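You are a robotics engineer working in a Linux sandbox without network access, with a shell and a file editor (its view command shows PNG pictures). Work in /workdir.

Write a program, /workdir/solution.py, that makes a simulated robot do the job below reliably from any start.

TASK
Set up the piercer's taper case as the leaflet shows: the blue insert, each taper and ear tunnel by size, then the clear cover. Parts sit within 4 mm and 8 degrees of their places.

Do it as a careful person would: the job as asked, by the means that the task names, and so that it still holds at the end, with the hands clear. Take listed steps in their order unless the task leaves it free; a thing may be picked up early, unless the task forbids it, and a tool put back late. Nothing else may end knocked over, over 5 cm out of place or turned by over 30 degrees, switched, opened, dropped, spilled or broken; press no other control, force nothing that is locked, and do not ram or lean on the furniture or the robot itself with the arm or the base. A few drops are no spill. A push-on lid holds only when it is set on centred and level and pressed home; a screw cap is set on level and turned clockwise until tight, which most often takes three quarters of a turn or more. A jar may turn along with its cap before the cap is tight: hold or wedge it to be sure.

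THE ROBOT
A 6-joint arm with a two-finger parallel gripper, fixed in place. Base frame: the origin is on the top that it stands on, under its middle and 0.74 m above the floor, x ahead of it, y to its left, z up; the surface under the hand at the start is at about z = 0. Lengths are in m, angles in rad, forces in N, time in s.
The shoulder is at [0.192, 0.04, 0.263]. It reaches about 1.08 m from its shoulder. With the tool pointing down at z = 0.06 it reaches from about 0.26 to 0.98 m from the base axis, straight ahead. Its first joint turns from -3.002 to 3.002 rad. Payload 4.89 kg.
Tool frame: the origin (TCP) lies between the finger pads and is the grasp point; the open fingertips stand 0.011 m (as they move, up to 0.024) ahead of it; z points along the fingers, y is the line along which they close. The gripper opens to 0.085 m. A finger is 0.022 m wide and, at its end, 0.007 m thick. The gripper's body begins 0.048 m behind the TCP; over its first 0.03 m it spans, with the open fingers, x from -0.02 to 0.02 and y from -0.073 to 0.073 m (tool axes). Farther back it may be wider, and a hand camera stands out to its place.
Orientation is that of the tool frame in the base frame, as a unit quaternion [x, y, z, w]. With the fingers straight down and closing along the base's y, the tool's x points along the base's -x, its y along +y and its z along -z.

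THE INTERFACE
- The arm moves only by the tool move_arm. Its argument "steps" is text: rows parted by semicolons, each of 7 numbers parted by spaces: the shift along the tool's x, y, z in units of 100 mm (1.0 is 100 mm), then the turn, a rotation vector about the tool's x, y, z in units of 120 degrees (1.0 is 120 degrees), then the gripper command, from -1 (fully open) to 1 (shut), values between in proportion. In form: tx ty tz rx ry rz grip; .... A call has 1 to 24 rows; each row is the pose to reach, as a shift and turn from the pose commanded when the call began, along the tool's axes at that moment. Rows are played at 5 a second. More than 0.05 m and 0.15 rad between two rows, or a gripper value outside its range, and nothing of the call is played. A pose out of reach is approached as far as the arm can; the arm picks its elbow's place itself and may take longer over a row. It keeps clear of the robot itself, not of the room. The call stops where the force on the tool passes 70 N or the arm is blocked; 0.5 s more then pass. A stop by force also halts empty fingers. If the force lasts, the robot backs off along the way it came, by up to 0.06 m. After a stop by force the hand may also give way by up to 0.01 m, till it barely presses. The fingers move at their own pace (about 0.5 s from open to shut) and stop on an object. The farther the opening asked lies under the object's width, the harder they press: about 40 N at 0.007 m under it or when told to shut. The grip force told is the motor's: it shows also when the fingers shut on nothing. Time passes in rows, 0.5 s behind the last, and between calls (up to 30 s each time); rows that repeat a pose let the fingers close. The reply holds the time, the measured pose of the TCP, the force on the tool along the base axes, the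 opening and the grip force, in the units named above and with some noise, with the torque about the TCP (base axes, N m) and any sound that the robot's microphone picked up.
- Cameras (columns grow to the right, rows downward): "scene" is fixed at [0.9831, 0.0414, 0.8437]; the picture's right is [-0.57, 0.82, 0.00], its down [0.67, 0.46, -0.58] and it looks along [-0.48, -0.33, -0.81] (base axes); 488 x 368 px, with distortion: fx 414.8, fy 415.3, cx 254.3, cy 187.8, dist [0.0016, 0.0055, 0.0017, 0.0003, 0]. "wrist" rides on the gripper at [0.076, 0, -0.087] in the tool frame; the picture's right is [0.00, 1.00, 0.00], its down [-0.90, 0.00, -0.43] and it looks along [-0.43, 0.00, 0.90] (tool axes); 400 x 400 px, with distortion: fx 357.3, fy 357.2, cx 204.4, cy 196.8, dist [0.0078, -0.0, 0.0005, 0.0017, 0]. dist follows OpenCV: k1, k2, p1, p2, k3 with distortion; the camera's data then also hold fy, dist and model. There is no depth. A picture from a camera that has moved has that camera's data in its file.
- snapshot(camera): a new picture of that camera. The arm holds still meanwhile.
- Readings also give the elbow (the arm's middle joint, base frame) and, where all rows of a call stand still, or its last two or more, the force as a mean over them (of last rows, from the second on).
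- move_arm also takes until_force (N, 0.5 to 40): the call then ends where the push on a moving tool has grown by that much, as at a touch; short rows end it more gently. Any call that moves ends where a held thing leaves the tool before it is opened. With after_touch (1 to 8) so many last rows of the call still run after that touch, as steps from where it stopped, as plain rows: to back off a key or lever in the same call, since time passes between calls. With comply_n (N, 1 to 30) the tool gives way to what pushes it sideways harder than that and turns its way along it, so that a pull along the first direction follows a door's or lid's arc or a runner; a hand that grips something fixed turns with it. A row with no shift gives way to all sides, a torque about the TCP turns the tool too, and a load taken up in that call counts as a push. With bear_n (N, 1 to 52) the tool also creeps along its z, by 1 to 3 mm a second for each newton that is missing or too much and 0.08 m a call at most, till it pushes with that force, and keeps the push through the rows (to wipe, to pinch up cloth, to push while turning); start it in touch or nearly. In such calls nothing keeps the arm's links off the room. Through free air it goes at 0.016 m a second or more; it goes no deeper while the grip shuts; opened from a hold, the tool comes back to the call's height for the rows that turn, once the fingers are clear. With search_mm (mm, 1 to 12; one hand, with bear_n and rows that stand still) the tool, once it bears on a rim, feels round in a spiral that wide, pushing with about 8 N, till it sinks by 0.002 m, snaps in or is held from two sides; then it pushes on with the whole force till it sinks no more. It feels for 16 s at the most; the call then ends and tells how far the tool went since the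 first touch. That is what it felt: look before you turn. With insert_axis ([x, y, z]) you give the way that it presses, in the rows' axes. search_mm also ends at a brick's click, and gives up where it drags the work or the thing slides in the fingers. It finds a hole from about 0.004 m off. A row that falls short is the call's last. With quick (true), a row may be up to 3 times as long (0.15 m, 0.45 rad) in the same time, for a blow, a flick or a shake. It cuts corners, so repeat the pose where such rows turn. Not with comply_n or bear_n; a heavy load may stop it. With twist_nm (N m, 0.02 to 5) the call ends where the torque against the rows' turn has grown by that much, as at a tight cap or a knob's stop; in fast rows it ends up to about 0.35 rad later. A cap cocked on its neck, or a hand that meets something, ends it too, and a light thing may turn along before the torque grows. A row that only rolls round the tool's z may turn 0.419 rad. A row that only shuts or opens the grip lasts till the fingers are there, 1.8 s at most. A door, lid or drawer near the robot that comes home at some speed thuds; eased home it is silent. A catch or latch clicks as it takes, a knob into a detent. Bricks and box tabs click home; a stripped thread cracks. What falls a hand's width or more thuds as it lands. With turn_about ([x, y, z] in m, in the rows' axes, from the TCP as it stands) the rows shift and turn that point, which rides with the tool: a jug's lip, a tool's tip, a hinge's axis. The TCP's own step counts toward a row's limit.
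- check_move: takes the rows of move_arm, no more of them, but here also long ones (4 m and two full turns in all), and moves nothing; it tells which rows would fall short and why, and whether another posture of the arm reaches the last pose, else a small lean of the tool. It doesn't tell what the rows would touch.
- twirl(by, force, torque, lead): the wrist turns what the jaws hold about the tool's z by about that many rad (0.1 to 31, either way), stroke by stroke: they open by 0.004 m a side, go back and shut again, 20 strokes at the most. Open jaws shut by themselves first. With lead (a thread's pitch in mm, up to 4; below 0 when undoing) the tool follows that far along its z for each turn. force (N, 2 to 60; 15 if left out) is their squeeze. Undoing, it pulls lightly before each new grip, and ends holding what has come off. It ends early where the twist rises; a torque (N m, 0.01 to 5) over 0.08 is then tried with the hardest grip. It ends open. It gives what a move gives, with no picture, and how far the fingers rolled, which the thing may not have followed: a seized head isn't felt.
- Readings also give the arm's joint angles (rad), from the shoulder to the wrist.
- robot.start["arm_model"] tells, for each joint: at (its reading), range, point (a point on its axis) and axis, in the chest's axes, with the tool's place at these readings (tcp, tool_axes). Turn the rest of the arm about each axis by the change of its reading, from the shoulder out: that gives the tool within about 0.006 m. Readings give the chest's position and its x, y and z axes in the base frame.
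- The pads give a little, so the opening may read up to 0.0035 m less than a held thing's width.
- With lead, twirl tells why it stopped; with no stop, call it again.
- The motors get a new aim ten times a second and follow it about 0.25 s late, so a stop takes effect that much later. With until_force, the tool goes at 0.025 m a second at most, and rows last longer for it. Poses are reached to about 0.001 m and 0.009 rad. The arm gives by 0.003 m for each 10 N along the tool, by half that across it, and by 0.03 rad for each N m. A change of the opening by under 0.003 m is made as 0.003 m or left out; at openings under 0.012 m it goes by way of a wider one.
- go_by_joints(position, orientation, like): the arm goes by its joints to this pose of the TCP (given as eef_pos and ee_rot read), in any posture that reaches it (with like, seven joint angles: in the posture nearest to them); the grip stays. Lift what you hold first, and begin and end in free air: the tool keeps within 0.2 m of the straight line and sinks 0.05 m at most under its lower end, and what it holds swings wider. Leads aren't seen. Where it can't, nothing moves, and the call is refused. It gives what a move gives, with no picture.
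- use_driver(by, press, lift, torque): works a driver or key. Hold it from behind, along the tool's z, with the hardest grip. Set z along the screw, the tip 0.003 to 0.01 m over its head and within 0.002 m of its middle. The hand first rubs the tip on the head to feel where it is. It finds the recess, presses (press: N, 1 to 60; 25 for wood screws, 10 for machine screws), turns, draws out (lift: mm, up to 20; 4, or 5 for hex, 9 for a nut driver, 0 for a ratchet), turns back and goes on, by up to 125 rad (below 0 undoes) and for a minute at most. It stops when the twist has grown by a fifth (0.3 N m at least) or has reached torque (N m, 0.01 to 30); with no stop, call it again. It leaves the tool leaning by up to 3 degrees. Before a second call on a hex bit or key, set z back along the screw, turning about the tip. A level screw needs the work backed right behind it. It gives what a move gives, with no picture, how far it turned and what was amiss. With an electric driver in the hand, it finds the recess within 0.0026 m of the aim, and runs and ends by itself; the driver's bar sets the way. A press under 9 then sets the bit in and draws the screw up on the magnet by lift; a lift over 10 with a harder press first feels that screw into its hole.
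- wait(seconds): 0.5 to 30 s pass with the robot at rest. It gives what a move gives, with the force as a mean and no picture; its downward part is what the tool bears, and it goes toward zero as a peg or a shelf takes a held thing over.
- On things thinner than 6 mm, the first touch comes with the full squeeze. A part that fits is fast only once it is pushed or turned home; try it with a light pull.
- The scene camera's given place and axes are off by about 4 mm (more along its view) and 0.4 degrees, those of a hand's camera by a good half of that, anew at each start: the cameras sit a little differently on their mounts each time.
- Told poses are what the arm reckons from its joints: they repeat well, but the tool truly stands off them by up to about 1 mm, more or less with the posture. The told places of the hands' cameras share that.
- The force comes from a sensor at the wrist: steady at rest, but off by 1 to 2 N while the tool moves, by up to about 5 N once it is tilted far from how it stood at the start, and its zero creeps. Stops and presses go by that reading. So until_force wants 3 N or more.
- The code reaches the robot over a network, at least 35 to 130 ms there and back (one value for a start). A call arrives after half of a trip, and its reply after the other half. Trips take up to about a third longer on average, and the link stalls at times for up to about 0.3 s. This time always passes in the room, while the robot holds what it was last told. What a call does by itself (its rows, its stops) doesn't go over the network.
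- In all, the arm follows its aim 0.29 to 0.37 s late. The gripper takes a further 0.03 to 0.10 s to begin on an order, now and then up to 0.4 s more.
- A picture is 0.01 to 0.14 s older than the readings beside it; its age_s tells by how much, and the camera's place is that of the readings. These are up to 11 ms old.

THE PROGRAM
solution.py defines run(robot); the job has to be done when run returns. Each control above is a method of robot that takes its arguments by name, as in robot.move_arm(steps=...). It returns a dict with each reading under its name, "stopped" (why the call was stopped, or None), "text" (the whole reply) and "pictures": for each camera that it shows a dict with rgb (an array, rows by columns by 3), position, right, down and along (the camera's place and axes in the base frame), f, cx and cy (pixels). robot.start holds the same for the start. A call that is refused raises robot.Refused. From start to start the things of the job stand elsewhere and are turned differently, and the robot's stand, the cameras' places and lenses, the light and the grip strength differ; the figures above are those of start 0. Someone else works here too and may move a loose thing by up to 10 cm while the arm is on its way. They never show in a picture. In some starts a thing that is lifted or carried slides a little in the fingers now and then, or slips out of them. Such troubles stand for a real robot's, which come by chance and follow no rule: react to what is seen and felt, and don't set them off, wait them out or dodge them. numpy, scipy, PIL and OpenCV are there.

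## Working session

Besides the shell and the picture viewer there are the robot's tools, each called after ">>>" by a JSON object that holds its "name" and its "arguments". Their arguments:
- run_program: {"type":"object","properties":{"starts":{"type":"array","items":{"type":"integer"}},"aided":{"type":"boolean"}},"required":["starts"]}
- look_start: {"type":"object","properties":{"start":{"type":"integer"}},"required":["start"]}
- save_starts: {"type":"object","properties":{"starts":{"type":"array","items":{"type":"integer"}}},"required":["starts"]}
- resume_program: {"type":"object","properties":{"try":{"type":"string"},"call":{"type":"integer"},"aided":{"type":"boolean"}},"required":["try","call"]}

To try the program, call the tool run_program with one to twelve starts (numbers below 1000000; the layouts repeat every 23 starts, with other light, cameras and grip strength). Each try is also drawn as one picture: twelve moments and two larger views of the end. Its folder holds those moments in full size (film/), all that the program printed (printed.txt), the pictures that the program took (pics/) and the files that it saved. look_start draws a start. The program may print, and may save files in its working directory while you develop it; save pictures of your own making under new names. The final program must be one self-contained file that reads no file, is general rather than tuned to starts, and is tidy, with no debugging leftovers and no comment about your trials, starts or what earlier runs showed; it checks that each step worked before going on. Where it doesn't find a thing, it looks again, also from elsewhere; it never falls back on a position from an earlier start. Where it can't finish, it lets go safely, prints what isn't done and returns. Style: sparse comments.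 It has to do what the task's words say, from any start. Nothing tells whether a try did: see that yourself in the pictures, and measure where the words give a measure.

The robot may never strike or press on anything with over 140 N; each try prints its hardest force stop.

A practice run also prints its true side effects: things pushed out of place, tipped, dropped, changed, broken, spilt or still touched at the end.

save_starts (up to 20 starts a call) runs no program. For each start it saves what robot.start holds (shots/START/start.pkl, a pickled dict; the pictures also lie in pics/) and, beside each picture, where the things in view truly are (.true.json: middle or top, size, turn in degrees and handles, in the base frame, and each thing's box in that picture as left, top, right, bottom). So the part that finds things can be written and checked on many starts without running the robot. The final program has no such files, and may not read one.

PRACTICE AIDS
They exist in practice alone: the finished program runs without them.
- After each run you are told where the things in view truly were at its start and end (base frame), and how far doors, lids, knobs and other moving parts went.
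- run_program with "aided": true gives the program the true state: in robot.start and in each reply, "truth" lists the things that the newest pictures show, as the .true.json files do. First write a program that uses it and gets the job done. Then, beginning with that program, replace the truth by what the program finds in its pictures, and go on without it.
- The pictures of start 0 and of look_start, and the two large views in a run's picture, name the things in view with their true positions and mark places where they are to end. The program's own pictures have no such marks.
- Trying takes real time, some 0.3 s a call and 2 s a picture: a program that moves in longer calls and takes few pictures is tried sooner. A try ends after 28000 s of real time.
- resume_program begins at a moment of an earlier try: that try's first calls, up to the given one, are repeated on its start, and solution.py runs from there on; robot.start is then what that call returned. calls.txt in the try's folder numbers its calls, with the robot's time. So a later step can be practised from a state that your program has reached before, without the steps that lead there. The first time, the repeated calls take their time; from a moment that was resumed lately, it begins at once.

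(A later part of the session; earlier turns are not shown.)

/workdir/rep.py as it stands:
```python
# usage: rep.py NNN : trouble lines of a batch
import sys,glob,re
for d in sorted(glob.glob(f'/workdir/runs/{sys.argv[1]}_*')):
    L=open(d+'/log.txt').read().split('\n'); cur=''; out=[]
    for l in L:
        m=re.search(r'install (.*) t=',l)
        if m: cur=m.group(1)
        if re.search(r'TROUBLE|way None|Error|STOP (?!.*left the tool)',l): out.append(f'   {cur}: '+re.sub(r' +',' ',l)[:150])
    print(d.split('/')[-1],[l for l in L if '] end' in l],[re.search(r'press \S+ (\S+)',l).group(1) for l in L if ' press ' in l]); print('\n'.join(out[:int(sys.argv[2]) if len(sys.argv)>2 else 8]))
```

>>> {"name": "run_program", "arguments": {"starts": [92,93,94,95,96,97,98,99,100,101,102,103], "aided": true}}

```text
start 92: the program ran to its end; ended at 984 s after 510 calls; force stops 0; side effects: none; picture: runs/028_start92/film.png
truly, at the start (base frame, m): taper case middle [0.568, -0.205, 0.007], turned 174.0 degrees; taper insert middle [0.554, -0.331, 0.008], turned 173.0 degrees; taper middle [0.826, -0.278, 0.041], turned 180.0 degrees; ear tunnel middle [0.316, -0.253, 0.014], turned 177.0 degrees; taper middle [0.77, -0.336, 0.042], turned 180.0 degrees; ear tunnel middle [0.391, -0.222, 0.014], turned 112.0 degrees; taper middle [0.882, -0.336, 0.044], turned 180.0 degrees; taper middle [0.882, -0.278, 0.045], turned 180.0 degrees; ear tunnel middle [0.253, -0.284, 0.011], turned -114.0 degrees; taper middle [0.826, -0.336, 0.047], turned 180.0 degrees; ear tunnel middle [0.398, -0.136, 0.008], turned -43.0 degrees; taper middle [0.607, -0.085, 0.042], turned 74.0 degrees; ear tunnel middle [0.431, -0.056, 0.008], turned -114.0 degrees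; case cover middle [0.27, -0.367, 0.058], turned 179.0 degrees; drip board middle [0.317, -0.226, 0.003], turned 177.0 degrees
truly, at the end (base frame, m): taper case middle [0.568, -0.206, 0.007], turned 175.0 degrees; taper insert middle [0.566, -0.227, 0.012], turned 175.0 degrees; taper middle [0.654, -0.236, 0.039], turned -51.0 degrees; ear tunnel middle [0.658, -0.19, 0.012], turned 171.0 degrees; taper middle [0.622, -0.233, 0.04], turned 129.0 degrees; ear tunnel middle [0.625, -0.188, 0.012], turned 107.0 degrees; taper middle [0.588, -0.23, 0.042], turned -51.0 degrees; ear tunnel middle [0.592, -0.184, 0.012], turned 27.0 degrees; taper middle [0.554, -0.226, 0.043], turned 85.0 degrees; ear tunnel middle [0.557, -0.181, 0.012], turned 90.0 degrees; taper middle [0.517, -0.223, 0.045], turned 85.0 degrees; ear tunnel middle [0.521, -0.177, 0.012], turned -24.0 degrees; taper middle [0.48, -0.22, 0.046], turned -22.0 degrees; ear tunnel middle [0.485, -0.174, 0.012], turned -84.0 degrees; case cover middle [0.569, -0.207, 0.062], turned 175.0 degrees; drying rack middle [0.826, -0.307, 0.009], turned 180.0 degrees
The case is set up.

start 93: the program ran to its end; ended at 1564 s after 855 calls; force stops 0; side effects: none; picture: runs/028_start93/film.png
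truly, at the start (base frame, m): taper case middle [0.609, -0.06, 0.007], turned 108.0 degrees; taper insert middle [0.621, -0.285, 0.008], turned -169.0 degrees; taper middle [0.812, -0.139, 0.041], turned -179.0 degrees; ear tunnel middle [0.342, -0.169, 0.014], turned -160.0 degrees; taper middle [0.758, -0.199, 0.042], turned -179.0 degrees; ear tunnel middle [0.419, -0.096, 0.007], turned 103.0 degrees; taper middle [0.87, -0.196, 0.044], turned -179.0 degrees; ear tunnel middle [0.282, -0.166, 0.014], turned 156.0 degrees; taper middle [0.868, -0.138, 0.045], turned -179.0 degrees; ear tunnel middle [0.313, -0.227, 0.009], turned -168.0 degrees; taper middle [0.814, -0.197, 0.047], turned -179.0 degrees; ear tunnel middle [0.422, -0.175, 0.011], turned -67.0 degrees; taper middle [0.742, -0.052, 0.042], turned -178.0 degrees; ear tunnel middle [0.417, 0.065, 0.008], turned 105.0 degrees; case cover middle [0.333, -0.328, 0.058], turned 166.0 degrees; drip board middle [0.332, -0.144, 0.003], turned -160.0 degrees
truly, at the end (base frame, m): taper case middle [0.607, -0.056, 0.007], turned 108.0 degrees; taper insert middle [0.587, -0.063, 0.012], turned 108.0 degrees; taper middle [0.615, -0.146, 0.039], turned 77.0 degrees; ear tunnel middle [0.658, -0.132, 0.012], turned -158.0 degrees; taper middle [0.605, -0.116, 0.04], turned 95.0 degrees; ear tunnel middle [0.648, -0.102, 0.012], turned -120.0 degrees; taper middle [0.594, -0.084, 0.042], turned -108.0 degrees; ear tunnel middle [0.637, -0.069, 0.012], turned -111.0 degrees; taper middle [0.584, -0.051, 0.043], turned 163.0 degrees; ear tunnel middle [0.626, -0.036, 0.012], turned -59.0 degrees; taper middle [0.572, -0.017, 0.045], turned -86.0 degrees; ear tunnel middle [0.615, -0.002, 0.012], turned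 -6.0 degrees; taper middle [0.559, 0.018, 0.046], turned -85.0 degrees; ear tunnel middle [0.603, 0.033, 0.012], turned 160.0 degrees; case cover middle [0.607, -0.055, 0.062], turned 108.0 degrees; drying rack middle [0.813, -0.168, 0.009], turned -179.0 degrees
Trying again, as the load slipped.
Trying again, as the 14 mm taper was not found.
Trying again, as the load slipped.
The case is set up.

start 94: the program ran to its end; ended at 948 s after 516 calls; force stops 0; side effects: none; picture: runs/028_start94/film.png
truly, at the start (base frame, m): taper case middle [0.692, -0.198, 0.007], turned -180.0 degrees; taper insert middle [0.721, -0.336, 0.008], turned 177.0 degrees; taper middle [0.935, -0.232, 0.041], turned -144.0 degrees; ear tunnel middle [0.439, -0.244, 0.014], turned 179.0 degrees; taper middle [0.925, -0.312, 0.042], turned -144.0 degrees; ear tunnel middle [0.494, -0.191, 0.014], turned 179.0 degrees; taper middle [1.015, -0.245, 0.044], turned -144.0 degrees; ear tunnel middle [0.435, -0.034, 0.008], turned 42.0 degrees; taper middle [0.98, -0.198, 0.045], turned -144.0 degrees; ear tunnel middle [0.379, -0.216, 0.014], turned -53.0 degrees; taper middle [0.97, -0.278, 0.047], turned -144.0 degrees; ear tunnel middle [0.493, -0.245, 0.014], turned 179.0 degrees; taper middle [0.896, -0.019, 0.042], turned -28.0 degrees; ear tunnel middle [0.575, -0.016, 0.008], turned 169.0 degrees; case cover middle [0.383, -0.376, 0.058], turned 160.0 degrees; twine reel middle [0.34, -0.56, 0.03], turned 130.0 degrees
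truly, at the end (base frame, m): taper case middle [0.689, -0.198, 0.007], turned -180.0 degrees; taper insert middle [0.69, -0.22, 0.012], turned -180.0 degrees; taper middle [0.777, -0.22, 0.039], turned -53.0 degrees; ear tunnel middle [0.777, -0.173, 0.012], turned 179.0 degrees; taper middle [0.745, -0.22, 0.04], turned -173.0 degrees; ear tunnel middle [0.745, -0.173, 0.012], turned -165.0 degrees; taper middle [0.712, -0.22, 0.042], turned 97.0 degrees; ear tunnel middle [0.711, -0.173, 0.012], turned 18.0 degrees; taper middle [0.676, -0.22, 0.043], turned -99.0 degrees; ear tunnel middle [0.676, -0.174, 0.012], turned -80.0 degrees; taper middle [0.64, -0.22, 0.045], turned -113.0 degrees; ear tunnel middle [0.64, -0.174, 0.012], turned 179.0 degrees; taper middle [0.603, -0.22, 0.046], turned 62.0 degrees; ear tunnel middle [0.603, -0.175, 0.012], turned -156.0 degrees; case cover middle [0.687, -0.199, 0.062], turned -180.0 degrees; drying rack middle [0.953, -0.255, 0.009], turned -144.0 degrees
Trying again, as the 12 mm ear tunnel is no longer where it was.
The case is set up.

start 95: the program ran to its end; ended at 1081 s after 529 calls; force stops 0; side effects: none; picture: runs/028_start95/film.png
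truly, at the start (base frame, m): taper case middle [0.705, -0.11, 0.007], turned 43.0 degrees; taper insert middle [0.723, -0.286, 0.008], turned -4.0 degrees; taper middle [0.96, -0.187, 0.041], turned 165.0 degrees; ear tunnel middle [0.409, -0.244, 0.014], turned 101.0 degrees; taper middle [0.891, -0.229, 0.042], turned 165.0 degrees; ear tunnel middle [0.529, -0.124, 0.008], turned 74.0 degrees; taper middle [0.999, -0.258, 0.044], turned 165.0 degrees; ear tunnel middle [0.463, 0.027, 0.008], turned -24.0 degrees; taper middle [1.014, -0.202, 0.045], turned 165.0 degrees; ear tunnel middle [0.322, -0.226, 0.008], turned -177.0 degrees; taper middle [0.945, -0.244, 0.047], turned 165.0 degrees; ear tunnel middle [0.498, -0.231, 0.014], turned -83.0 degrees; taper middle [0.896, -0.096, 0.042], turned -83.0 degrees; ear tunnel middle [0.419, -0.177, 0.014], turned 136.0 degrees; case cover middle [0.425, -0.39, 0.058], turned 162.0 degrees; drip board middle [0.428, -0.218, 0.003], turned -177.0 degrees
truly, at the end (base frame, m): taper case middle [0.704, -0.11, 0.007], turned 43.0 degrees; taper insert middle [0.69, -0.094, 0.012], turned 43.0 degrees; taper middle [0.626, -0.154, 0.039], turned 178.0 degrees; ear tunnel middle [0.656, -0.188, 0.012], turned -82.0 degrees; taper middle [0.649, -0.133, 0.04], turned -137.0 degrees; ear tunnel middle [0.679, -0.166, 0.012], turned 17.0 degrees; taper middle [0.674, -0.11, 0.042], turned 29.0 degrees; ear tunnel middle [0.704, -0.143, 0.012], turned -97.0 degrees; taper middle [0.7, -0.085, 0.043], turned 74.0 degrees; ear tunnel middle [0.73, -0.119, 0.012], turned 126.0 degrees; taper middle [0.726, -0.061, 0.045], turned 74.0 degrees; ear tunnel middle [0.757, -0.094, 0.012], turned -125.0 degrees; taper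 middle [0.753, -0.035, 0.046], turned -175.0 degrees; ear tunnel middle [0.783, -0.069, 0.012], turned 159.0 degrees; case cover middle [0.703, -0.111, 0.062], turned -137.0 degrees; drying rack middle [0.952, -0.216, 0.009], turned 165.0 degrees
The case is set up.

start 96: the program ran to its end; ended at 1237 s after 614 calls; force stops 0; side effects: none; picture: runs/028_start96/film.png
truly, at the start (base frame, m): taper case middle [0.695, -0.147, 0.007], turned 91.0 degrees; taper insert middle [0.717, -0.351, 0.008], turned -24.0 degrees; taper middle [0.936, -0.112, 0.041], turned -156.0 degrees; ear tunnel middle [0.446, -0.303, 0.008], turned -1.0 degrees; taper middle [0.908, -0.188, 0.042], turned -156.0 degrees; ear tunnel middle [0.517, -0.188, 0.014], turned 81.0 degrees; taper middle [1.011, -0.142, 0.044], turned -156.0 degrees; ear tunnel middle [0.416, -0.096, 0.014], turned 112.0 degrees; taper middle [0.987, -0.089, 0.045], turned -156.0 degrees; ear tunnel middle [0.351, -0.292, 0.008], turned 68.0 degrees; taper middle [0.959, -0.165, 0.047], turned -156.0 degrees; ear tunnel middle [0.517, -0.312, 0.008], turned -42.0 degrees; taper middle [0.885, -0.135, 0.048], turned -156.0 degrees; ear tunnel middle [0.467, -0.128, 0.014], turned -18.0 degrees; case cover middle [0.426, -0.406, 0.058], turned 0.0 degrees; twine reel middle [0.34, -0.56, 0.03], turned 130.0 degrees
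truly, at the end (base frame, m): taper case middle [0.695, -0.146, 0.007], turned 91.0 degrees; taper insert middle [0.674, -0.147, 0.012], turned 91.0 degrees; taper middle [0.675, -0.235, 0.039], turned -125.0 degrees; ear tunnel middle [0.721, -0.234, 0.012], turned -74.0 degrees; taper middle [0.675, -0.203, 0.04], turned -125.0 degrees; ear tunnel middle [0.72, -0.201, 0.012], turned 81.0 degrees; taper middle [0.674, -0.169, 0.042], turned 84.0 degrees; ear tunnel middle [0.719, -0.168, 0.012], turned 127.0 degrees; taper middle [0.674, -0.134, 0.043], turned 57.0 degrees; ear tunnel middle [0.719, -0.133, 0.012], turned 34.0 degrees; taper middle [0.674, -0.099, 0.045], turned -65.0 degrees; ear tunnel middle [0.719, -0.097, 0.012], turned -112.0 degrees; taper middle [0.673, -0.061, 0.046], turned 115.0 degrees; ear tunnel middle [0.718, -0.059, 0.012], turned 17.0 degrees; case cover middle [0.696, -0.147, 0.062], turned -89.0 degrees; leaflet middle [0.797, -0.534, 0.133], turned -178.0 degrees
Trying again, as the insert is no longer where it was.
Trying again, as the load slipped.
Trying again, as the load slipped.
The case is set up.

start 97: the program ran to its end; ended at 1047 s after 537 calls; force stops 0; side effects: none; picture: runs/028_start97/film.png
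truly, at the start (base frame, m): taper case middle [0.604, -0.132, 0.007], turned 139.0 degrees; taper insert middle [0.603, -0.327, 0.008], turned 178.0 degrees; taper middle [0.851, -0.229, 0.041], turned -172.0 degrees; ear tunnel middle [0.311, -0.252, 0.014], turned 28.0 degrees; taper middle [0.803, -0.294, 0.042], turned -172.0 degrees; ear tunnel middle [0.441, -0.134, 0.008], turned 66.0 degrees; taper middle [0.914, -0.279, 0.044], turned -172.0 degrees; ear tunnel middle [0.309, -0.049, 0.008], turned -150.0 degrees; taper middle [0.906, -0.222, 0.045], turned -172.0 degrees; ear tunnel middle [0.235, -0.254, 0.009], turned -97.0 degrees; taper middle [0.858, -0.287, 0.047], turned -172.0 degrees; ear tunnel middle [0.422, -0.248, 0.011], turned -98.0 degrees; taper middle [0.824, -0.084, 0.042], turned 50.0 degrees; ear tunnel middle [0.365, -0.135, 0.008], turned 180.0 degrees; case cover middle [0.326, -0.379, 0.058], turned 11.0 degrees; drip board middle [0.334, -0.224, 0.003], turned 179.0 degrees
truly, at the end (base frame, m): taper case middle [0.605, -0.133, 0.007], turned 139.0 degrees; taper insert middle [0.591, -0.15, 0.012], turned 138.0 degrees; taper middle [0.657, -0.208, 0.039], turned 101.0 degrees; ear tunnel middle [0.686, -0.173, 0.012], turned -149.0 degrees; taper middle [0.633, -0.186, 0.04], turned -80.0 degrees; ear tunnel middle [0.663, -0.152, 0.012], turned 44.0 degrees; taper middle [0.608, -0.163, 0.042], turned -95.0 degrees; ear tunnel middle [0.637, -0.129, 0.012], turned -96.0 degrees; taper middle [0.58, -0.141, 0.043], turned -95.0 degrees; ear tunnel middle [0.611, -0.107, 0.012], turned 23.0 degrees; taper middle [0.554, -0.118, 0.045], turned -79.0 degrees; ear tunnel middle [0.584, -0.083, 0.012], turned 158.0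 degrees; taper middle [0.526, -0.093, 0.046], turned 143.0 degrees; ear tunnel middle [0.556, -0.058, 0.012], turned -176.0 degrees; case cover middle [0.605, -0.134, 0.062], turned -42.0 degrees; drying rack middle [0.854, -0.258, 0.009], turned -173.0 degrees
The case is set up.

start 98: the program ran to its end; ended at 1100 s after 570 calls; force stops 0; side effects: none; picture: runs/028_start98/film.png
truly, at the start (base frame, m): taper case middle [0.6, -0.157, 0.007], turned 180.0 degrees; taper insert middle [0.613, -0.279, 0.008], turned -164.0 degrees; taper middle [0.887, -0.202, 0.041], turned 163.0 degrees; ear tunnel middle [0.334, -0.169, 0.014], turned 121.0 degrees; taper middle [0.816, -0.241, 0.042], turned 163.0 degrees; ear tunnel middle [0.509, -0.032, 0.008], turned -129.0 degrees; taper middle [0.923, -0.274, 0.044], turned 163.0 degrees; taper middle [0.94, -0.219, 0.045], turned 163.0 degrees; ear tunnel middle [0.299, -0.184, 0.014], turned -142.0 degrees; taper middle [0.869, -0.257, 0.047], turned 163.0 degrees; ear tunnel middle [0.409, -0.191, 0.012], turned -4.0 degrees; taper middle [0.771, 0.019, 0.042], turned -79.0 degrees; ear tunnel middle [0.374, -0.103, 0.014], turned -62.0 degrees; case cover middle [0.278, -0.35, 0.058], turned -5.0 degrees; drip board middle [0.354, -0.133, 0.003], turned -180.0 degrees
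truly, at the end (base frame, m): taper case middle [0.597, -0.157, 0.007], turned 180.0 degrees; taper insert middle [0.598, -0.179, 0.012], turned 180.0 degrees; taper middle [0.686, -0.179, 0.039], turned 43.0 degrees; ear tunnel middle [0.685, -0.134, 0.012], turned 16.0 degrees; taper middle [0.654, -0.179, 0.04], turned -137.0 degrees; ear tunnel middle [0.653, -0.133, 0.012], turned -159.0 degrees; taper middle [0.62, -0.179, 0.042], turned 42.0 degrees; ear tunnel middle [0.619, -0.133, 0.012], turned -149.0 degrees; taper middle [0.584, -0.179, 0.043], turned -103.0 degrees; ear tunnel middle [0.585, -0.133, 0.012], turned -137.0 degrees; taper middle [0.548, -0.179, 0.045], turned -107.0 degrees; ear tunnel middle [0.549, -0.133, 0.012], turned 165.0 degrees; taper middle [0.511, -0.178, 0.046], turned 11.0 degrees; ear tunnel middle [0.511, -0.133, 0.012], turned -48.0 degrees; case cover middle [0.596, -0.156, 0.062], turned 0.0 degrees; drying rack middle [0.878, -0.23, 0.009], turned 163.0 degrees
Trying again, as something is in the way.
Trying again, as the load slipped.
The case is set up.

start 99: the program ran to its end; ended at 1041 s after 539 calls; force stops 0; side effects: none; picture: runs/028_start99/film.png
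truly, at the start (base frame, m): taper case middle [0.659, -0.144, 0.007], turned -49.0 degrees; taper insert middle [0.667, -0.345, 0.008], turned 2.0 degrees; taper middle [0.915, -0.226, 0.041], turned -173.0 degrees; ear tunnel middle [0.385, -0.217, 0.014], turned 179.0 degrees; taper middle [0.867, -0.291, 0.042], turned -173.0 degrees; ear tunnel middle [0.525, -0.311, 0.008], turned 129.0 degrees; taper middle [0.978, -0.277, 0.044], turned -173.0 degrees; ear tunnel middle [0.375, -0.08, 0.008], turned 87.0 degrees; taper middle [0.971, -0.219, 0.045], turned -173.0 degrees; ear tunnel middle [0.343, -0.225, 0.014], turned 66.0 degrees; taper middle [0.922, -0.284, 0.047], turned -173.0 degrees; ear tunnel middle [0.425, -0.25, 0.012], turned 36.0 degrees; taper middle [0.881, -0.123, 0.042], turned -75.0 degrees; ear tunnel middle [0.397, -0.128, 0.011], turned 34.0 degrees; case cover middle [0.359, -0.372, 0.058], turned -165.0 degrees
truly, at the end (base frame, m): taper case middle [0.659, -0.144, 0.007], turned -49.0 degrees; taper insert middle [0.676, -0.13, 0.012], turned -49.0 degrees; taper middle [0.618, -0.064, 0.039], turned -86.0 degrees; ear tunnel middle [0.583, -0.093, 0.012], turned 176.0 degrees; taper middle [0.64, -0.088, 0.04], turned -86.0 degrees; ear tunnel middle [0.604, -0.118, 0.012], turned 150.0 degrees; taper middle [0.662, -0.113, 0.042], turned -72.0 degrees; ear tunnel middle [0.627, -0.142, 0.012], turned 24.0 degrees; taper middle [0.686, -0.14, 0.043], turned -72.0 degrees; ear tunnel middle [0.649, -0.169, 0.012], turned 64.0 degrees; taper middle [0.708, -0.167, 0.045], turned -86.0 degrees; ear tunnel middle [0.673, -0.196, 0.012], turned 146.0 degrees; taper middle [0.733, -0.194, 0.046], turned 10.0 degrees; ear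 tunnel middle [0.698, -0.224, 0.012], turned 173.0 degrees; case cover middle [0.66, -0.144, 0.062], turned 131.0 degrees; drying rack middle [0.919, -0.255, 0.009], turned -173.0 degrees
The case is set up.

start 100: the program ran to its end; ended at 971 s after 517 calls; force stops 1, the hardest at 70 N; side effects: none; picture: runs/028_start100/film.png
truly, at the start (base frame, m): taper case middle [0.664, -0.157, 0.007], turned 85.0 degrees; taper insert middle [0.7, -0.325, 0.008], turned -180.0 degrees; taper middle [0.962, -0.177, 0.041], turned 170.0 degrees; ear tunnel middle [0.46, -0.228, 0.014], turned -180.0 degrees; taper middle [0.897, -0.225, 0.042], turned 170.0 degrees; ear tunnel middle [0.536, -0.084, 0.008], turned 117.0 degrees; taper middle [1.007, -0.244, 0.044], turned 170.0 degrees; ear tunnel middle [0.363, -0.209, 0.008], turned 97.0 degrees; taper middle [1.017, -0.187, 0.045], turned 170.0 degrees; ear tunnel middle [0.348, -0.16, 0.008], turned -119.0 degrees; taper middle [0.952, -0.235, 0.047], turned 170.0 degrees; ear tunnel middle [0.514, -0.228, 0.014], turned -180.0 degrees; taper middle [0.813, -0.135, 0.042], turned -102.0 degrees; ear tunnel middle [0.487, -0.025, 0.008], turned -84.0 degrees; case cover middle [0.439, -0.393, 0.058], turned 157.0 degrees
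truly, at the end (base frame, m): taper case middle [0.664, -0.154, 0.007], turned 85.0 degrees; taper insert middle [0.643, -0.153, 0.012], turned 85.0 degrees; taper middle [0.635, -0.24, 0.039], turned -134.0 degrees; ear tunnel middle [0.681, -0.243, 0.012], turned 176.0 degrees; taper middle [0.638, -0.208, 0.04], turned -105.0 degrees; ear tunnel middle [0.683, -0.211, 0.012], turned 112.0 degrees; taper middle [0.64, -0.174, 0.042], turned 60.0 degrees; ear tunnel middle [0.686, -0.178, 0.012], turned 4.0 degrees; taper middle [0.643, -0.14, 0.043], turned 76.0 degrees; ear tunnel middle [0.689, -0.143, 0.012], turned -124.0 degrees; taper middle [0.647, -0.104, 0.045], turned 75.0 degrees; ear tunnel middle [0.692, -0.107, 0.012], turned -160.0 degrees; taper middle [0.649, -0.067, 0.046], turned -16.0 degrees; ear tunnel middle [0.695, -0.07, 0.012], turned -53.0 degrees; case cover middle [0.664, -0.153, 0.062], turned 85.0 degrees; drip board middle [0.46, -0.201, 0.003], turned -180.0 degrees
The case is set up.

start 101: the program ran to its end; ended at 1191 s after 580 calls; force stops 0; side effects: none; picture: runs/028_start101/film.png
truly, at the start (base frame, m): taper case middle [0.643, -0.197, 0.007], turned 62.0 degrees; taper insert middle [0.657, -0.39, 0.008], turned -173.0 degrees; taper middle [0.889, -0.219, 0.041], turned 160.0 degrees; ear tunnel middle [0.389, -0.227, 0.014], turned 178.0 degrees; taper middle [0.816, -0.253, 0.042], turned 160.0 degrees; ear tunnel middle [0.522, -0.01, 0.008], turned -101.0 degrees; taper middle [0.921, -0.293, 0.044], turned 160.0 degrees; ear tunnel middle [0.344, -0.166, 0.014], turned -172.0 degrees; taper middle [0.942, -0.238, 0.045], turned 160.0 degrees; ear tunnel middle [0.335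, -0.225, 0.014], turned 178.0 degrees; taper middle [0.869, -0.273, 0.047], turned 160.0 degrees; ear tunnel middle [0.469, -0.211, 0.014], turned 172.0 degrees; taper middle [0.886, -0.105, 0.011], turned 163.0 degrees; ear tunnel middle [0.472, -0.015, 0.008], turned 83.0 degrees; case cover middle [0.366, -0.362, 0.058], turned 168.0 degrees; twine reel middle [0.29, -0.56, 0.03], turned 130.0 degrees
truly, at the end (base frame, m): taper case middle [0.643, -0.197, 0.007], turned 62.0 degrees; taper insert middle [0.624, -0.187, 0.012], turned 62.0 degrees; taper middle [0.582, -0.265, 0.039], turned 118.0 degrees; ear tunnel middle [0.623, -0.286, 0.012], turned -179.0 degrees; taper middle [0.598, -0.237, 0.04], turned -124.0 degrees; ear tunnel middle [0.638, -0.257, 0.012], turned -104.0 degrees; taper middle [0.614, -0.207, 0.042], turned -154.0 degrees; ear tunnel middle [0.654, -0.228, 0.012], turned -141.0 degrees; taper middle [0.63, -0.176, 0.043], turned -124.0 degrees; ear tunnel middle [0.67, -0.197, 0.012], turned -169.0 degrees; taper middle [0.647, -0.144, 0.045], turned -124.0 degrees; ear tunnel middle [0.687, -0.165, 0.012], turned 149.0 degrees; taper middle [0.664, -0.11, 0.046], turned -39.0 degrees; ear tunnel middle [0.704, -0.132, 0.012], turned 89.0 degrees; case cover middle [0.643, -0.197, 0.062], turned -118.0 degrees; leaflet middle [0.722, -0.538, 0.133], turned -180.0 degrees
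The case is set up.

start 102: the program ran to its end; ended at 946 s after 490 calls; force stops 1, the hardest at 70 N; side effects: none; picture: runs/028_start102/film.png
truly, at the start (base frame, m): taper case middle [0.637, -0.08, 0.007], turned -65.0 degrees; taper insert middle [0.568, -0.263, 0.008], turned 2.0 degrees; taper middle [0.871, -0.171, 0.041], turned 171.0 degrees; ear tunnel middle [0.348, -0.156, 0.014], turned 107.0 degrees; taper middle [0.806, -0.219, 0.042], turned 171.0 degrees; ear tunnel middle [0.46, -0.011, 0.008], turned 144.0 degrees; taper middle [0.917, -0.237, 0.044], turned 171.0 degrees; ear tunnel middle [0.332, -0.054, 0.008], turned 117.0 degrees; taper middle [0.926, -0.179, 0.045], turned 171.0 degrees; ear tunnel middle [0.306, -0.178, 0.014], turned 180.0 degrees; taper middle [0.862, -0.228, 0.047], turned 171.0 degrees; ear tunnel middle [0.414, -0.178, 0.014], turned 180.0 degrees; taper middle [0.841, -0.08, 0.042], turned 30.0 degrees; ear tunnel middle [0.391, -0.056, 0.008], turned -178.0 degrees; case cover middle [0.293, -0.284, 0.058], turned -174.0 degrees
truly, at the end (base frame, m): taper case middle [0.638, -0.08, 0.007], turned -65.0 degrees; taper insert middle [0.657, -0.071, 0.012], turned -65.0 degrees; taper middle [0.62, 0.009, 0.039], turned -103.0 degrees; ear tunnel middle [0.579, -0.011, 0.012], turned 87.0 degrees; taper middle [0.634, -0.019, 0.04], turned -104.0 degrees; ear tunnel middle [0.592, -0.039, 0.012], turned 115.0 degrees; taper middle [0.648, -0.051, 0.042], turned -104.0 degrees; ear tunnel middle [0.606, -0.07, 0.012], turned 72.0 degrees; taper middle [0.662, -0.083, 0.043], turned -100.0 degrees; ear tunnel middle [0.621, -0.102, 0.012], turned -82.0 degrees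; taper middle [0.677, -0.115, 0.045], turned -99.0 degrees; ear tunnel middle [0.636, -0.134, 0.012], turned 172.0 degrees; taper middle [0.693, -0.149, 0.046], turned 116.0 degrees; ear tunnel middle [0.652, -0.168, 0.012], turned -149.0 degrees; case cover middle [0.638, -0.082, 0.062], turned 115.0 degrees; drying rack middle [0.866, -0.199, 0.009], turned 171.0 degrees
The case is set up.

start 103: the program ran to its end; ended at 966 s after 493 calls; force stops 0; side effects: none; picture: runs/028_start103/film.png
truly, at the start (base frame, m): taper case middle [0.604, -0.103, 0.007], turned -75.0 degrees; taper insert middle [0.665, -0.356, 0.008], turned -163.0 degrees; taper middle [0.907, -0.219, 0.041], turned -154.0 degrees; ear tunnel middle [0.41, -0.228, 0.014], turned -180.0 degrees; taper middle [0.882, -0.295, 0.042], turned -154.0 degrees; ear tunnel middle [0.464, -0.174, 0.014], turned -180.0 degrees; taper middle [0.983, -0.247, 0.044], turned -154.0 degrees; ear tunnel middle [0.318, -0.059, 0.008], turned 77.0 degrees; taper middle [0.958, -0.194, 0.045], turned -154.0 degrees; ear tunnel middle [0.298, -0.185, 0.008], turned 36.0 degrees; taper middle [0.933, -0.271, 0.047], turned -154.0 degrees; ear tunnel middle [0.464, -0.228, 0.014], turned -180.0 degrees; taper middle [0.76, -0.207, 0.042], turned 82.0 degrees; ear tunnel middle [0.392, -0.106, 0.008], turned -122.0 degrees; case cover middle [0.369, -0.336, 0.058], turned -174.0 degrees; drip board middle [0.41, -0.201, 0.003], turned -180.0 degrees
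truly, at the end (base frame, m): taper case middle [0.605, -0.103, 0.007], turned -75.0 degrees; taper insert middle [0.625, -0.097, 0.012], turned -75.0 degrees; taper middle [0.603, -0.012, 0.039], turned -35.0 degrees; ear tunnel middle [0.558, -0.024, 0.012], turned 88.0 degrees; taper middle [0.611, -0.043, 0.04], turned -64.0 degrees; ear tunnel middle [0.566, -0.055, 0.012], turned -155.0 degrees; taper middle [0.619, -0.076, 0.042], turned 26.0 degrees; ear tunnel middle [0.575, -0.088, 0.012], turned 52.0 degrees; taper middle [0.629, -0.11, 0.043], turned -64.0 degrees; ear tunnel middle [0.585, -0.122, 0.012], turned 82.0 degrees; taper middle [0.638, -0.144, 0.045], turned -65.0 degrees; ear tunnel middle [0.594, -0.157, 0.012], turned 110.0 degrees; taper middle [0.648, -0.181, 0.046], turned 172.0 degrees; ear tunnel middle [0.604, -0.192, 0.012], turned -87.0 degrees; case cover middle [0.605, -0.104, 0.062], turned 105.0 degrees; drip board middle [0.41, -0.201, 0.003], turned -180.0 degrees
The case is set up.
```

```bash
cd /workdir && python3 rep.py 028 6; for s in 100 102; do echo == $s; grep -n -B6 -A8 "STOP" runs/028_start$s/log.txt | grep -v "settle" | cut -c1-260; done
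```

```text
028_start100 ['[517] end 970.6 cpu=65'] ['-1.1', '-0.0']
   insert: [66] STOP stopped in row 23: the force on the tool passed its limit at 70 N (the readings are from after the stop); the commanded pose is now the meas
028_start101 ['[580] end 1191.0 cpu=100'] ['-1.7', '-0.1']

028_start102 ['[490] end 945.7 cpu=58'] ['-1.4', '0.0']
   insert: [70] STOP stopped in row 20: the force on the tool passed its limit at 70 N (the readings are from after the stop); the commanded pose is now the meas
028_start103 ['[493] end 966.0 cpu=60'] ['-1.8', '-0.1']

028_start92 ['[510] end 984.2 cpu=63'] ['-2.3', '-0.3']

028_start93 ['[855] end 1563.8 cpu=128'] ['-2.6', '0.0']
   14 mm taper: [153] TROUBLE in place : the load slipped w 0.0 at [ 748.8 -148.4 145.5]
   14 mm taper: [219] TROUBLE in locate : the 14 mm taper was not found w 85.1 at [ 807.5 -149.6 176.5]
   16 mm taper: [234] TROUBLE in place : the load slipped w 0.0 at [ 843.9 -131.4 121.1]
028_start94 ['[516] end 948.1 cpu=63'] ['-0.1', '-0.1']
   12 mm ear tunnel: [301] TROUBLE in pick : the 12 mm ear tunnel is no longer where it was w 26.7 at [ 494.2 -190.5 66.6]
028_start95 ['[529] end 1080.8 cpu=61'] ['-2.0', '-0.1']

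028_start96 ['[614] end 1236.7 cpu=90'] ['-0.2', '0.1']
   insert: [50] TROUBLE in pick : the insert is no longer where it was w 49.2 at [ 717.9 -351.6 60. ]
   16 mm taper: [215] TROUBLE in place : the load slipped w 0.0 at [ 695.2 -130.1 123.4]
   18 mm ear tunnel: [490] TROUBLE in place : the load slipped w 0.0 at [ 532.7 -296.7 129.8]
028_start97 ['[537] end 1046.6 cpu=91'] ['-1.9', '-0.1']

028_start98 ['[570] end 1100.4 cpu=67'] ['-0.3', '-0.2']
   14 mm ear tunnel: [333] STOP None | ["out of reach, approached as far as the arm can: row 17 (row 17: the arm would meet the robot's body; short by 0.006 m and 0.0 rad)
   14 mm ear tunnel: [333] TROUBLE in pick : something is in the way w 28.9 at [ 194.4 -174.8 78.7]
   cover: [507] TROUBLE in place : the load slipped w 0.0 at [ 447.9 -248.4 230. ]
028_start99 ['[539] end 1041.3 cpu=68'] ['-1.3', '0.1']

== 100
42-[56]   hold slid 0.0 [ 0.3  0.  28.7] lean -0.1 w 38.1 (641.7,-154.5,63.3) yaw 85.5 tilt 0.4 err [-0.3 -0.5  0.3] true yaw 85.0 tilt 1
43-[56]   track case True q 0.82 (664.3,-157.0,7.0) yaw 85.2 tilt 0.0 err [0.3 0.  0. ] true yaw 85.0 tilt 0
44-[58]   hold slid -0.0 [ 0.3  0.  28.7] lean -0.1 w 38.1 (642.6,-155.4,50.9) yaw 85.1 tilt 0.1 err [-0.4 -0.4 -0.1] true yaw 85.0 tilt 0
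45-[58]   track case True q 0.79 (664.1,-156.9,7.0) yaw 85.3 tilt 0.0 err [0.1 0.1 0. ] true yaw 85.0 tilt 0
46-[64]   tucked [-1.0, 1.2, 2.3] [-0.21, 0.01, 0.26]
47-[65]   feel 4 off [-0.1  0.5  2.2] mrad [ 0.1  0.8 -2.2] F [0.4, -1.1, -1.6] T [0.17, -0.07, 0.03]
48:[66]   STOP stopped in row 23: the force on the tool passed its limit at 70 N (the readings are from after the stop); the commanded pose is now the measured one | [] F [-0.7, -0.1, 2.0] T [0.06, 0.0, -0.02]
49-[66]   press 45 -1.1 [[0.4, -1.1, -1.6], [-0.7, -0.1, 2.0]]
50-[67]   opening 44.1 -> 44.5 0.1
51-[68]   released
52-[74]  track case True q 0.79 (663.5,-155.6,7.0) yaw 85.3 tilt 0.0 err [-0.5 -0.6  0. ] true yaw 85.0 tilt 0
54-[74]  seated insert True q 0.81 (642.2,-154.6,11.5) yaw 85.3 tilt 0.0 err [-0.8 -0.6 -0.5] true yaw 85.0 tilt 0 off [-0.7 -0.7  0. ]
55-[74] install 10 mm taper t=144.4 cpu=33
== 102
42-[60]   hold slid -0.0 [ 0.3  0.  29.4] lean 0.1 w 38.1 (656.5,-70.3,62.6) yaw -65.1 tilt 0.4 err [-0.5 -0.3 -0.4] true yaw -65.0 tilt 0
43-[60]   track case True q 0.80 (636.5,-79.8,7.0) yaw -65.3 tilt 0.0 err [-0.5  0.2  0. ] true yaw -65.0 tilt 0
44-[62]   hold slid 0.0 [ 0.3  0.  29.4] lean 0.1 w 38.1 (657.1,-70.6,51.6) yaw -65.6 tilt 0.2 err [ 0.1 -0.6 -0.4] true yaw -66.0 tilt 0
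45-[62]   track case True q 0.79 (636.9,-80.1,7.0) yaw -65.3 tilt 0.0 err [-0.1 -0.1  0. ] true yaw -65.0 tilt 0
46-[68]   tucked [-0.2, -0.1, 2.5] [0.12, 0.05, 0.07]
47-[69]   feel 4 off [ 0.3 -0.3  1.1] mrad [ -3.1 -10.3  -1.7] F [2.5, 0.6, 4.0] T [-0.04, 0.02, 0.11]
48:[70]   STOP stopped in row 20: the force on the tool passed its limit at 70 N (the readings are from after the stop); the commanded pose is now the measured one | [] F [-0.9, 0.4, 1.9] T [-0.03, -0.12, 0.02]
49-[70]   press 45 -1.4 [[2.5, 0.6, 4.0], [-0.9, 0.4, 1.9]]
50-[71]   opening 44.1 -> 44.4 0.0
51-[72]   released
52-[78]  track case True q 0.77 (637.2,-80.2,7.0) yaw -65.3 tilt 0.0 err [-0.8 -0.2  0. ] true yaw -65.0 tilt 0
54-[78]  seated insert True q 0.81 (656.7,-71.0,11.5) yaw -65.3 tilt 0.0 err [-0.3  0.  -0.5] true yaw -65.0 tilt 0 off [-0.2 -0.4  0. ]
55-[78] install 10 mm taper t=170.2 cpu=31
```

```bash
cd /workdir && grep -h " press 45" runs/02[038]_*/log.txt | cut -c1-120
```

```text
[69]   press 45 -1.0 [[-10.3, 5.2, 38.5], [0.9, -0.4, -2.7]]
[68]   press 45 -2.2 [[-7.6, 2.1, 38.0], [2.1, -1.8, 0.8]]
[67]   press 45 -1.8 [[-9.4, 5.7, 34.8], [1.3, -0.5, 0.6]]
[67]   press 45 -2.0 [[-6.3, 4.3, 31.5], [2.4, 0.5, -0.1]]
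[100]   press 45 -0.2 [[-12.1, 5.0, 37.0], [0.3, 0.4, -1.8]]
[67]   press 45 -6.5 [[-3.7, 2.8, 30.1], [2.5, -2.3, 4.7]]
[67]   press 45 -1.9 [[-9.7, 5.3, 32.7], [2.6, -0.3, 0.5]]
[68]   press 45 -1.7 [[-10.9, 3.3, 34.3], [0.8, 0.0, 0.9]]
[67]   press 45 -0.3 [[-7.2, 5.1, 39.2], [1.8, -0.2, -2.6]]
[69]   press 45 -1.1 [[-9.3, 5.8, 39.7], [3.3, 0.2, 1.0]]
[68]   press 45 -1.6 [[-9.0, 4.3, 38.5], [-0.6, 0.3, 0.0]]
[92]   press 45 -1.1 [[-8.2, 2.5, 35.6], [0.0, 1.3, 0.2]]
[68]   press 45 -1.7 [[-8.2, 1.7, 35.6], [2.5, 0.5, 0.7]]
[69]   press 45 0.1 [[-8.6, 4.9, 37.8], [2.1, 0.1, -2.2]]
[86]   press 45 -0.3 [[-10.2, 4.8, 38.1], [1.2, -0.2, 0.8]]
[72]   press 45 -0.1 [[-11.8, 5.3, 40.3], [-0.2, -0.7, 0.1]]
[97]   press 45 -0.3 [[-12.3, 3.7, 36.7], [0.6, -0.2, -2.2]]
[69]   press 45 -1.4 [[-9.9, 1.9, 39.8], [1.8, -2.7, 0.1]]
[95]   press 45 -2.3 [[-5.3, 5.9, 36.5], [2.8, 0.1, 2.5]]
[68]   press 45 -2.0 [[-7.2, 3.0, 35.9], [2.4, -0.6, -2.7]]
[148]   press 45 -2.1 [[-8.0, 4.9, 30.1], [1.6, 1.1, -1.2]]
[70]   press 45 -2.0 [[-7.8, 4.1, 33.3], [-0.2, 0.1, 1.1]]
[73]   press 45 -2.2 [[-6.4, 4.8, 38.0], [1.9, -0.9, 1.5]]
[71]   press 45 -1.1 [[-9.4, 5.8, 36.5], [2.0, -0.8, 0.6]]
[66]   press 45 -1.1 [[0.4, -1.1, -1.6], [-0.7, -0.1, 2.0]]
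[84]   press 45 -1.7 [[-10.1, 5.6, 37.1], [1.2, -0.3, -2.2]]
[70]   press 45 -1.4 [[2.5, 0.6, 4.0], [-0.9, 0.4, 1.9]]
[68]   press 45 -1.8 [[-9.7, 5.2, 42.5], [1.9, 0.7, 4.9]]
[66]   press 45 -2.3 [[-8.5, 6.9, 40.7], [0.5, 0.3, 3.4]]
[68]   press 45 -2.6 [[-8.0, 3.5, 35.8], [2.1, -0.5, 1.9]]
[67]   press 45 -0.1 [[-11.6, 5.8, 37.1], [0.6, -0.2, 0.7]]
[67]   press 45 -2.0 [[-9.8, 3.5, 33.6], [-0.1, 0.1, 1.3]]
[93]   press 45 -0.2 [[-12.3, 5.5, 39.6], [-0.3, -0.1, 0.8]]
[66]   press 45 -1.9 [[-12.4, 5.8, 42.2], [-2.7, 1.0, 5.4]]
[69]   press 45 -0.3 [[-6.9, 4.3, 36.7], [-0.2, -0.3, -2.2]]
[67]   press 45 -1.3 [[-7.8, 4.3, 35.8], [2.8, -0.1, 0.4]]
```

```bash
cd /workdir; ls runs | head -20
```

```text
002_start1
004_start0
005_start0
006_start24
006_start27
006_start32
007_start0
008_start46
008_start47
008_start50
008_start51
008_start55
008_start58
008_start61
008_start62
008_start64
008_start66
009_start0
010_start0
011_start0
```

```bash
cd /workdir && awk -F'[][]' '$2>=150 && $2<=480' runs/028_start93/log.txt | grep -v "way \|opening\|track c\|chose\|hold \|feel\|released" | cut -c1-160 | head -70
```

```text
[151]  place 14 mm taper t=294.7 cpu=44
[153]   STOP stopped in row 7: the held thing left the tool; the commanded pose is now the measured one | [] F [-0.5, -0.5, 1.8] T [0.07, -0.06, 0.0]
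[153]   TROUBLE in place : the load slipped w 0.0 at [ 748.8 -148.4  145.5]
[155] install 14 mm taper t=301.4 cpu=45
[161]   settle 14 mm taper q 0.16 (739.9,-148.0,43.4) tilt 0 err [ -7.1   0.  -11.6] true tilt 0
[167]  survey t=322.8 cpu=49
[190]  survey t=356.8 cpu=55
[213]  search 14 mm taper q 0.21 (748.8,-149.3,43.4) tilt 0 err [  1.8  -1.3 -11.6] true tilt 0 cpu=64
[219]   settle 14 mm taper q -1.00 None
[219]  TROUBLE in locate : the 14 mm taper was not found w 85.1 at [ 807.5 -149.6  176.5]
[219] install 16 mm taper t=410.3 cpu=65
[225]   settle 16 mm taper q 0.71 (868.2,-138.5,44.8) tilt 0 err [ 0.2 -0.5 -0.2] true tilt 0
[225]  located 16 mm taper (868.2,-138.5,44.8) tilt 0 err [ 0.2 -0.5 -0.2] true tilt 0
[227]  pick 16 mm taper t=424.2 cpu=65
[230]   track 16 mm taper True q 0.61 (868.3,-138.2,44.8) tilt 0 err [ 0.3 -0.2 -0.2] true tilt 0
[233]  place 16 mm taper t=437.8 cpu=66
[234]   STOP stopped in row 6: the held thing left the tool; the commanded pose is now the measured one | [] F [-0.4, -0.9, 1.1] T [0.14, -0.05, 0.0]
[234]   TROUBLE in place : the load slipped w 0.0 at [ 843.9 -131.4  121.1]
[236] install 16 mm taper t=442.1 cpu=66
[242]   settle 16 mm taper q -1.00 None
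[248]  search 16 mm taper q 0.57 (868.6,-138.7,44.8) tilt 0 err [ 0.6 -0.7 -0.2] true tilt 0 cpu=67
[254]   settle 16 mm taper q 0.71 (868.3,-138.3,44.8) tilt 0 err [ 0.3 -0.3 -0.2] true tilt 0
[254]  located 16 mm taper (868.3,-138.3,44.8) tilt 0 err [ 0.3 -0.3 -0.2] true tilt 0
[256]  pick 16 mm taper t=478.1 cpu=68
[259]   track 16 mm taper True q 0.61 (868.5,-138.5,44.8) tilt 0 err [ 0.5 -0.5 -0.2] true tilt 0
[262]  place 16 mm taper t=491.6 cpu=69
[266]   track insert True q 0.70 (587.8,-66.6,11.5) yaw 108.1 tilt 0.0 err [-0.2 -0.6 -0.5] true yaw 108.0 tilt 0
[268]   track insert True q 0.69 (587.8,-66.7,11.5) yaw 108.2 tilt 0.0 err [-0.2 -0.7 -0.5] true yaw 108.0 tilt 0
[278]  track insert True q 0.69 (587.8,-66.4,11.5) yaw 108.3 tilt 0.0 err [-0.2 -0.4 -0.5] true yaw 108.0 tilt 0
[278]  seated 16 mm taper True q 0.35 (584.5,-53.7,42.7) tilt 1 err [ 0.5 -0.7 -0.3] true tilt 0 off [-0.3 -0.9 -0.2]
[278] install 18 mm taper t=519.7 cpu=69
[284]   settle 18 mm taper q 0.64 (813.6,-197.7,46.2) tilt 0 err [-0.4 -0.7 -0.8] true tilt 0
[284]  located 18 mm taper (813.6,-197.7,46.2) tilt 0 err [-0.4 -0.7 -0.8] true tilt 0
[286]  pick 18 mm taper t=534.1 cpu=70
[289]   track 18 mm taper True q 0.57 (813.4,-198.2,46.2) tilt 0 err [-0.6 -1.2 -0.8] true tilt 0
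[292]  place 18 mm taper t=546.6 cpu=70
[297]   track insert True q 0.77 (587.9,-66.5,11.5) yaw 108.3 tilt 0.0 err [-0.1 -0.5 -0.5] true yaw 108.0 tilt 0
[299]   track insert True q 0.76 (588.1,-66.7,11.5) yaw 108.3 tilt 0.0 err [ 0.1 -0.7 -0.5] true yaw 108.0 tilt 0
[309]  track insert True q 0.68 (587.9,-66.5,11.5) yaw 108.3 tilt 0.0 err [-0.1 -0.5 -0.5] true yaw 108.0 tilt 0
[309]  seated 18 mm taper True q 0.44 (573.1,-20.0,44.4) tilt 0 err [ 0.1 -0.  -0.6] true tilt 0 off [-0.3 -0.5  0.2]
[309] install 20 mm taper t=577.5 cpu=71
[315]   settle 20 mm taper q 0.56 (741.7,-52.0,41.6) tilt 0 err [-0.3 -0.  -0.4] true tilt 0
[315]  located 20 mm taper (741.7,-52.0,41.6) tilt 0 err [-0.3 -0.  -0.4] true tilt 0
[317]  pick 20 mm taper t=591.5 cpu=72
[320]   track 20 mm taper True q 0.48 (741.4,-52.2,41.6) tilt 0 err [-0.6 -0.2 -0.4] true tilt 0
[323]  place 20 mm taper t=604.9 cpu=72
[327]   track insert True q 0.63 (588.0,-66.7,11.5) yaw 108.3 tilt 0.0 err [ 0.  -0.7 -0.5] true yaw 108.0 tilt 0
[329]   track insert True q 0.70 (587.9,-66.8,11.5) yaw 108.2 tilt 0.0 err [-0.1 -0.8 -0.5] true yaw 108.0 tilt 0
[339]  track insert True q 0.71 (587.9,-66.6,11.5) yaw 108.3 tilt 0.0 err [-0.1 -0.6 -0.5] true yaw 108.0 tilt 0
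[339]  seated 20 mm taper True q 0.64 (560.5,15.3,46.2) tilt 1 err [ 0.5 -0.7  0.2] true tilt 0 off [0.8 0.7 0.5]
[339] install 14 mm taper t=634.5 cpu=73
[345]   settle 14 mm taper q 0.14 (740.5,-150.8,43.4) tilt 0 err [ -6.5  -2.8 -11.6] true tilt 0
[351]  survey t=656.2 cpu=77
[374]  survey t=690.0 cpu=82
[397]  search 14 mm taper q 0.27 (748.8,-149.4,43.4) tilt 0 err [  1.8  -1.4 -11.6] true tilt 0 cpu=90
[403]   settle 14 mm taper q 0.34 (747.4,-148.8,47.4) tilt 1 err [ 0.4 -0.8 -7.6] true tilt 0
[403]  located 14 mm taper (747.4,-148.8,47.4) tilt 1 err [ 0.4 -0.8 -7.6] true tilt 0
[405]  pick 14 mm taper t=744.7 cpu=90
[408]   track 14 mm taper True q 0.46 (743.9,-148.8,47.4) tilt 1 err [-3.1 -0.8 -7.6] true tilt 0
[411]  place 14 mm taper t=756.8 cpu=91
[415]   track insert True q 0.75 (588.0,-66.5,11.5) yaw 108.3 tilt 0.0 err [ 0.  -0.5 -0.5] true yaw 108.0 tilt 0
[417]   track insert True q 0.72 (588.3,-66.7,11.5) yaw 108.3 tilt 0.0 err [ 0.3 -0.7 -0.5] true yaw 108.0 tilt 0
[421]   track insert True q 0.72 (588.1,-66.5,11.5) yaw 108.3 tilt 0.0 err [ 0.1 -0.5 -0.5] true yaw 108.0 tilt 0
[425]   track insert True q 0.72 (587.9,-66.6,11.5) yaw 108.3 tilt 0.0 err [-0.1 -0.6 -0.5] true yaw 108.0 tilt 0
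[429]   track insert True q 0.72 (588.1,-66.7,11.5) yaw 108.3 tilt 0.0 err [ 0.1 -0.7 -0.5] true yaw 108.0 tilt 0
[433]   track insert True q 0.72 (588.2,-66.6,11.5) yaw 108.3 tilt 0.0 err [ 0.2 -0.6 -0.5] true yaw 108.0 tilt 0
[437]   track insert True q 0.72 (588.2,-66.5,11.5) yaw 108.3 tilt 0.0 err [ 0.2 -0.5 -0.5] true yaw 108.0 tilt 0
[441]   track insert True q 0.72 (588.0,-66.5,11.5) yaw 108.3 tilt 0.0 err [ 0.  -0.5 -0.5] true yaw 108.0 tilt 0
[444]   TRUTH 14 mm taper moved [0.595, -0.086, 0.046] -> [0.595, -0.086, 0.042] tilt 0
[451]  track insert True q 0.63 (587.9,-66.2,11.5) yaw 108.2 tilt 0.0 err [-0.1 -0.2 -0.5] true yaw 108.0 tilt 0
```

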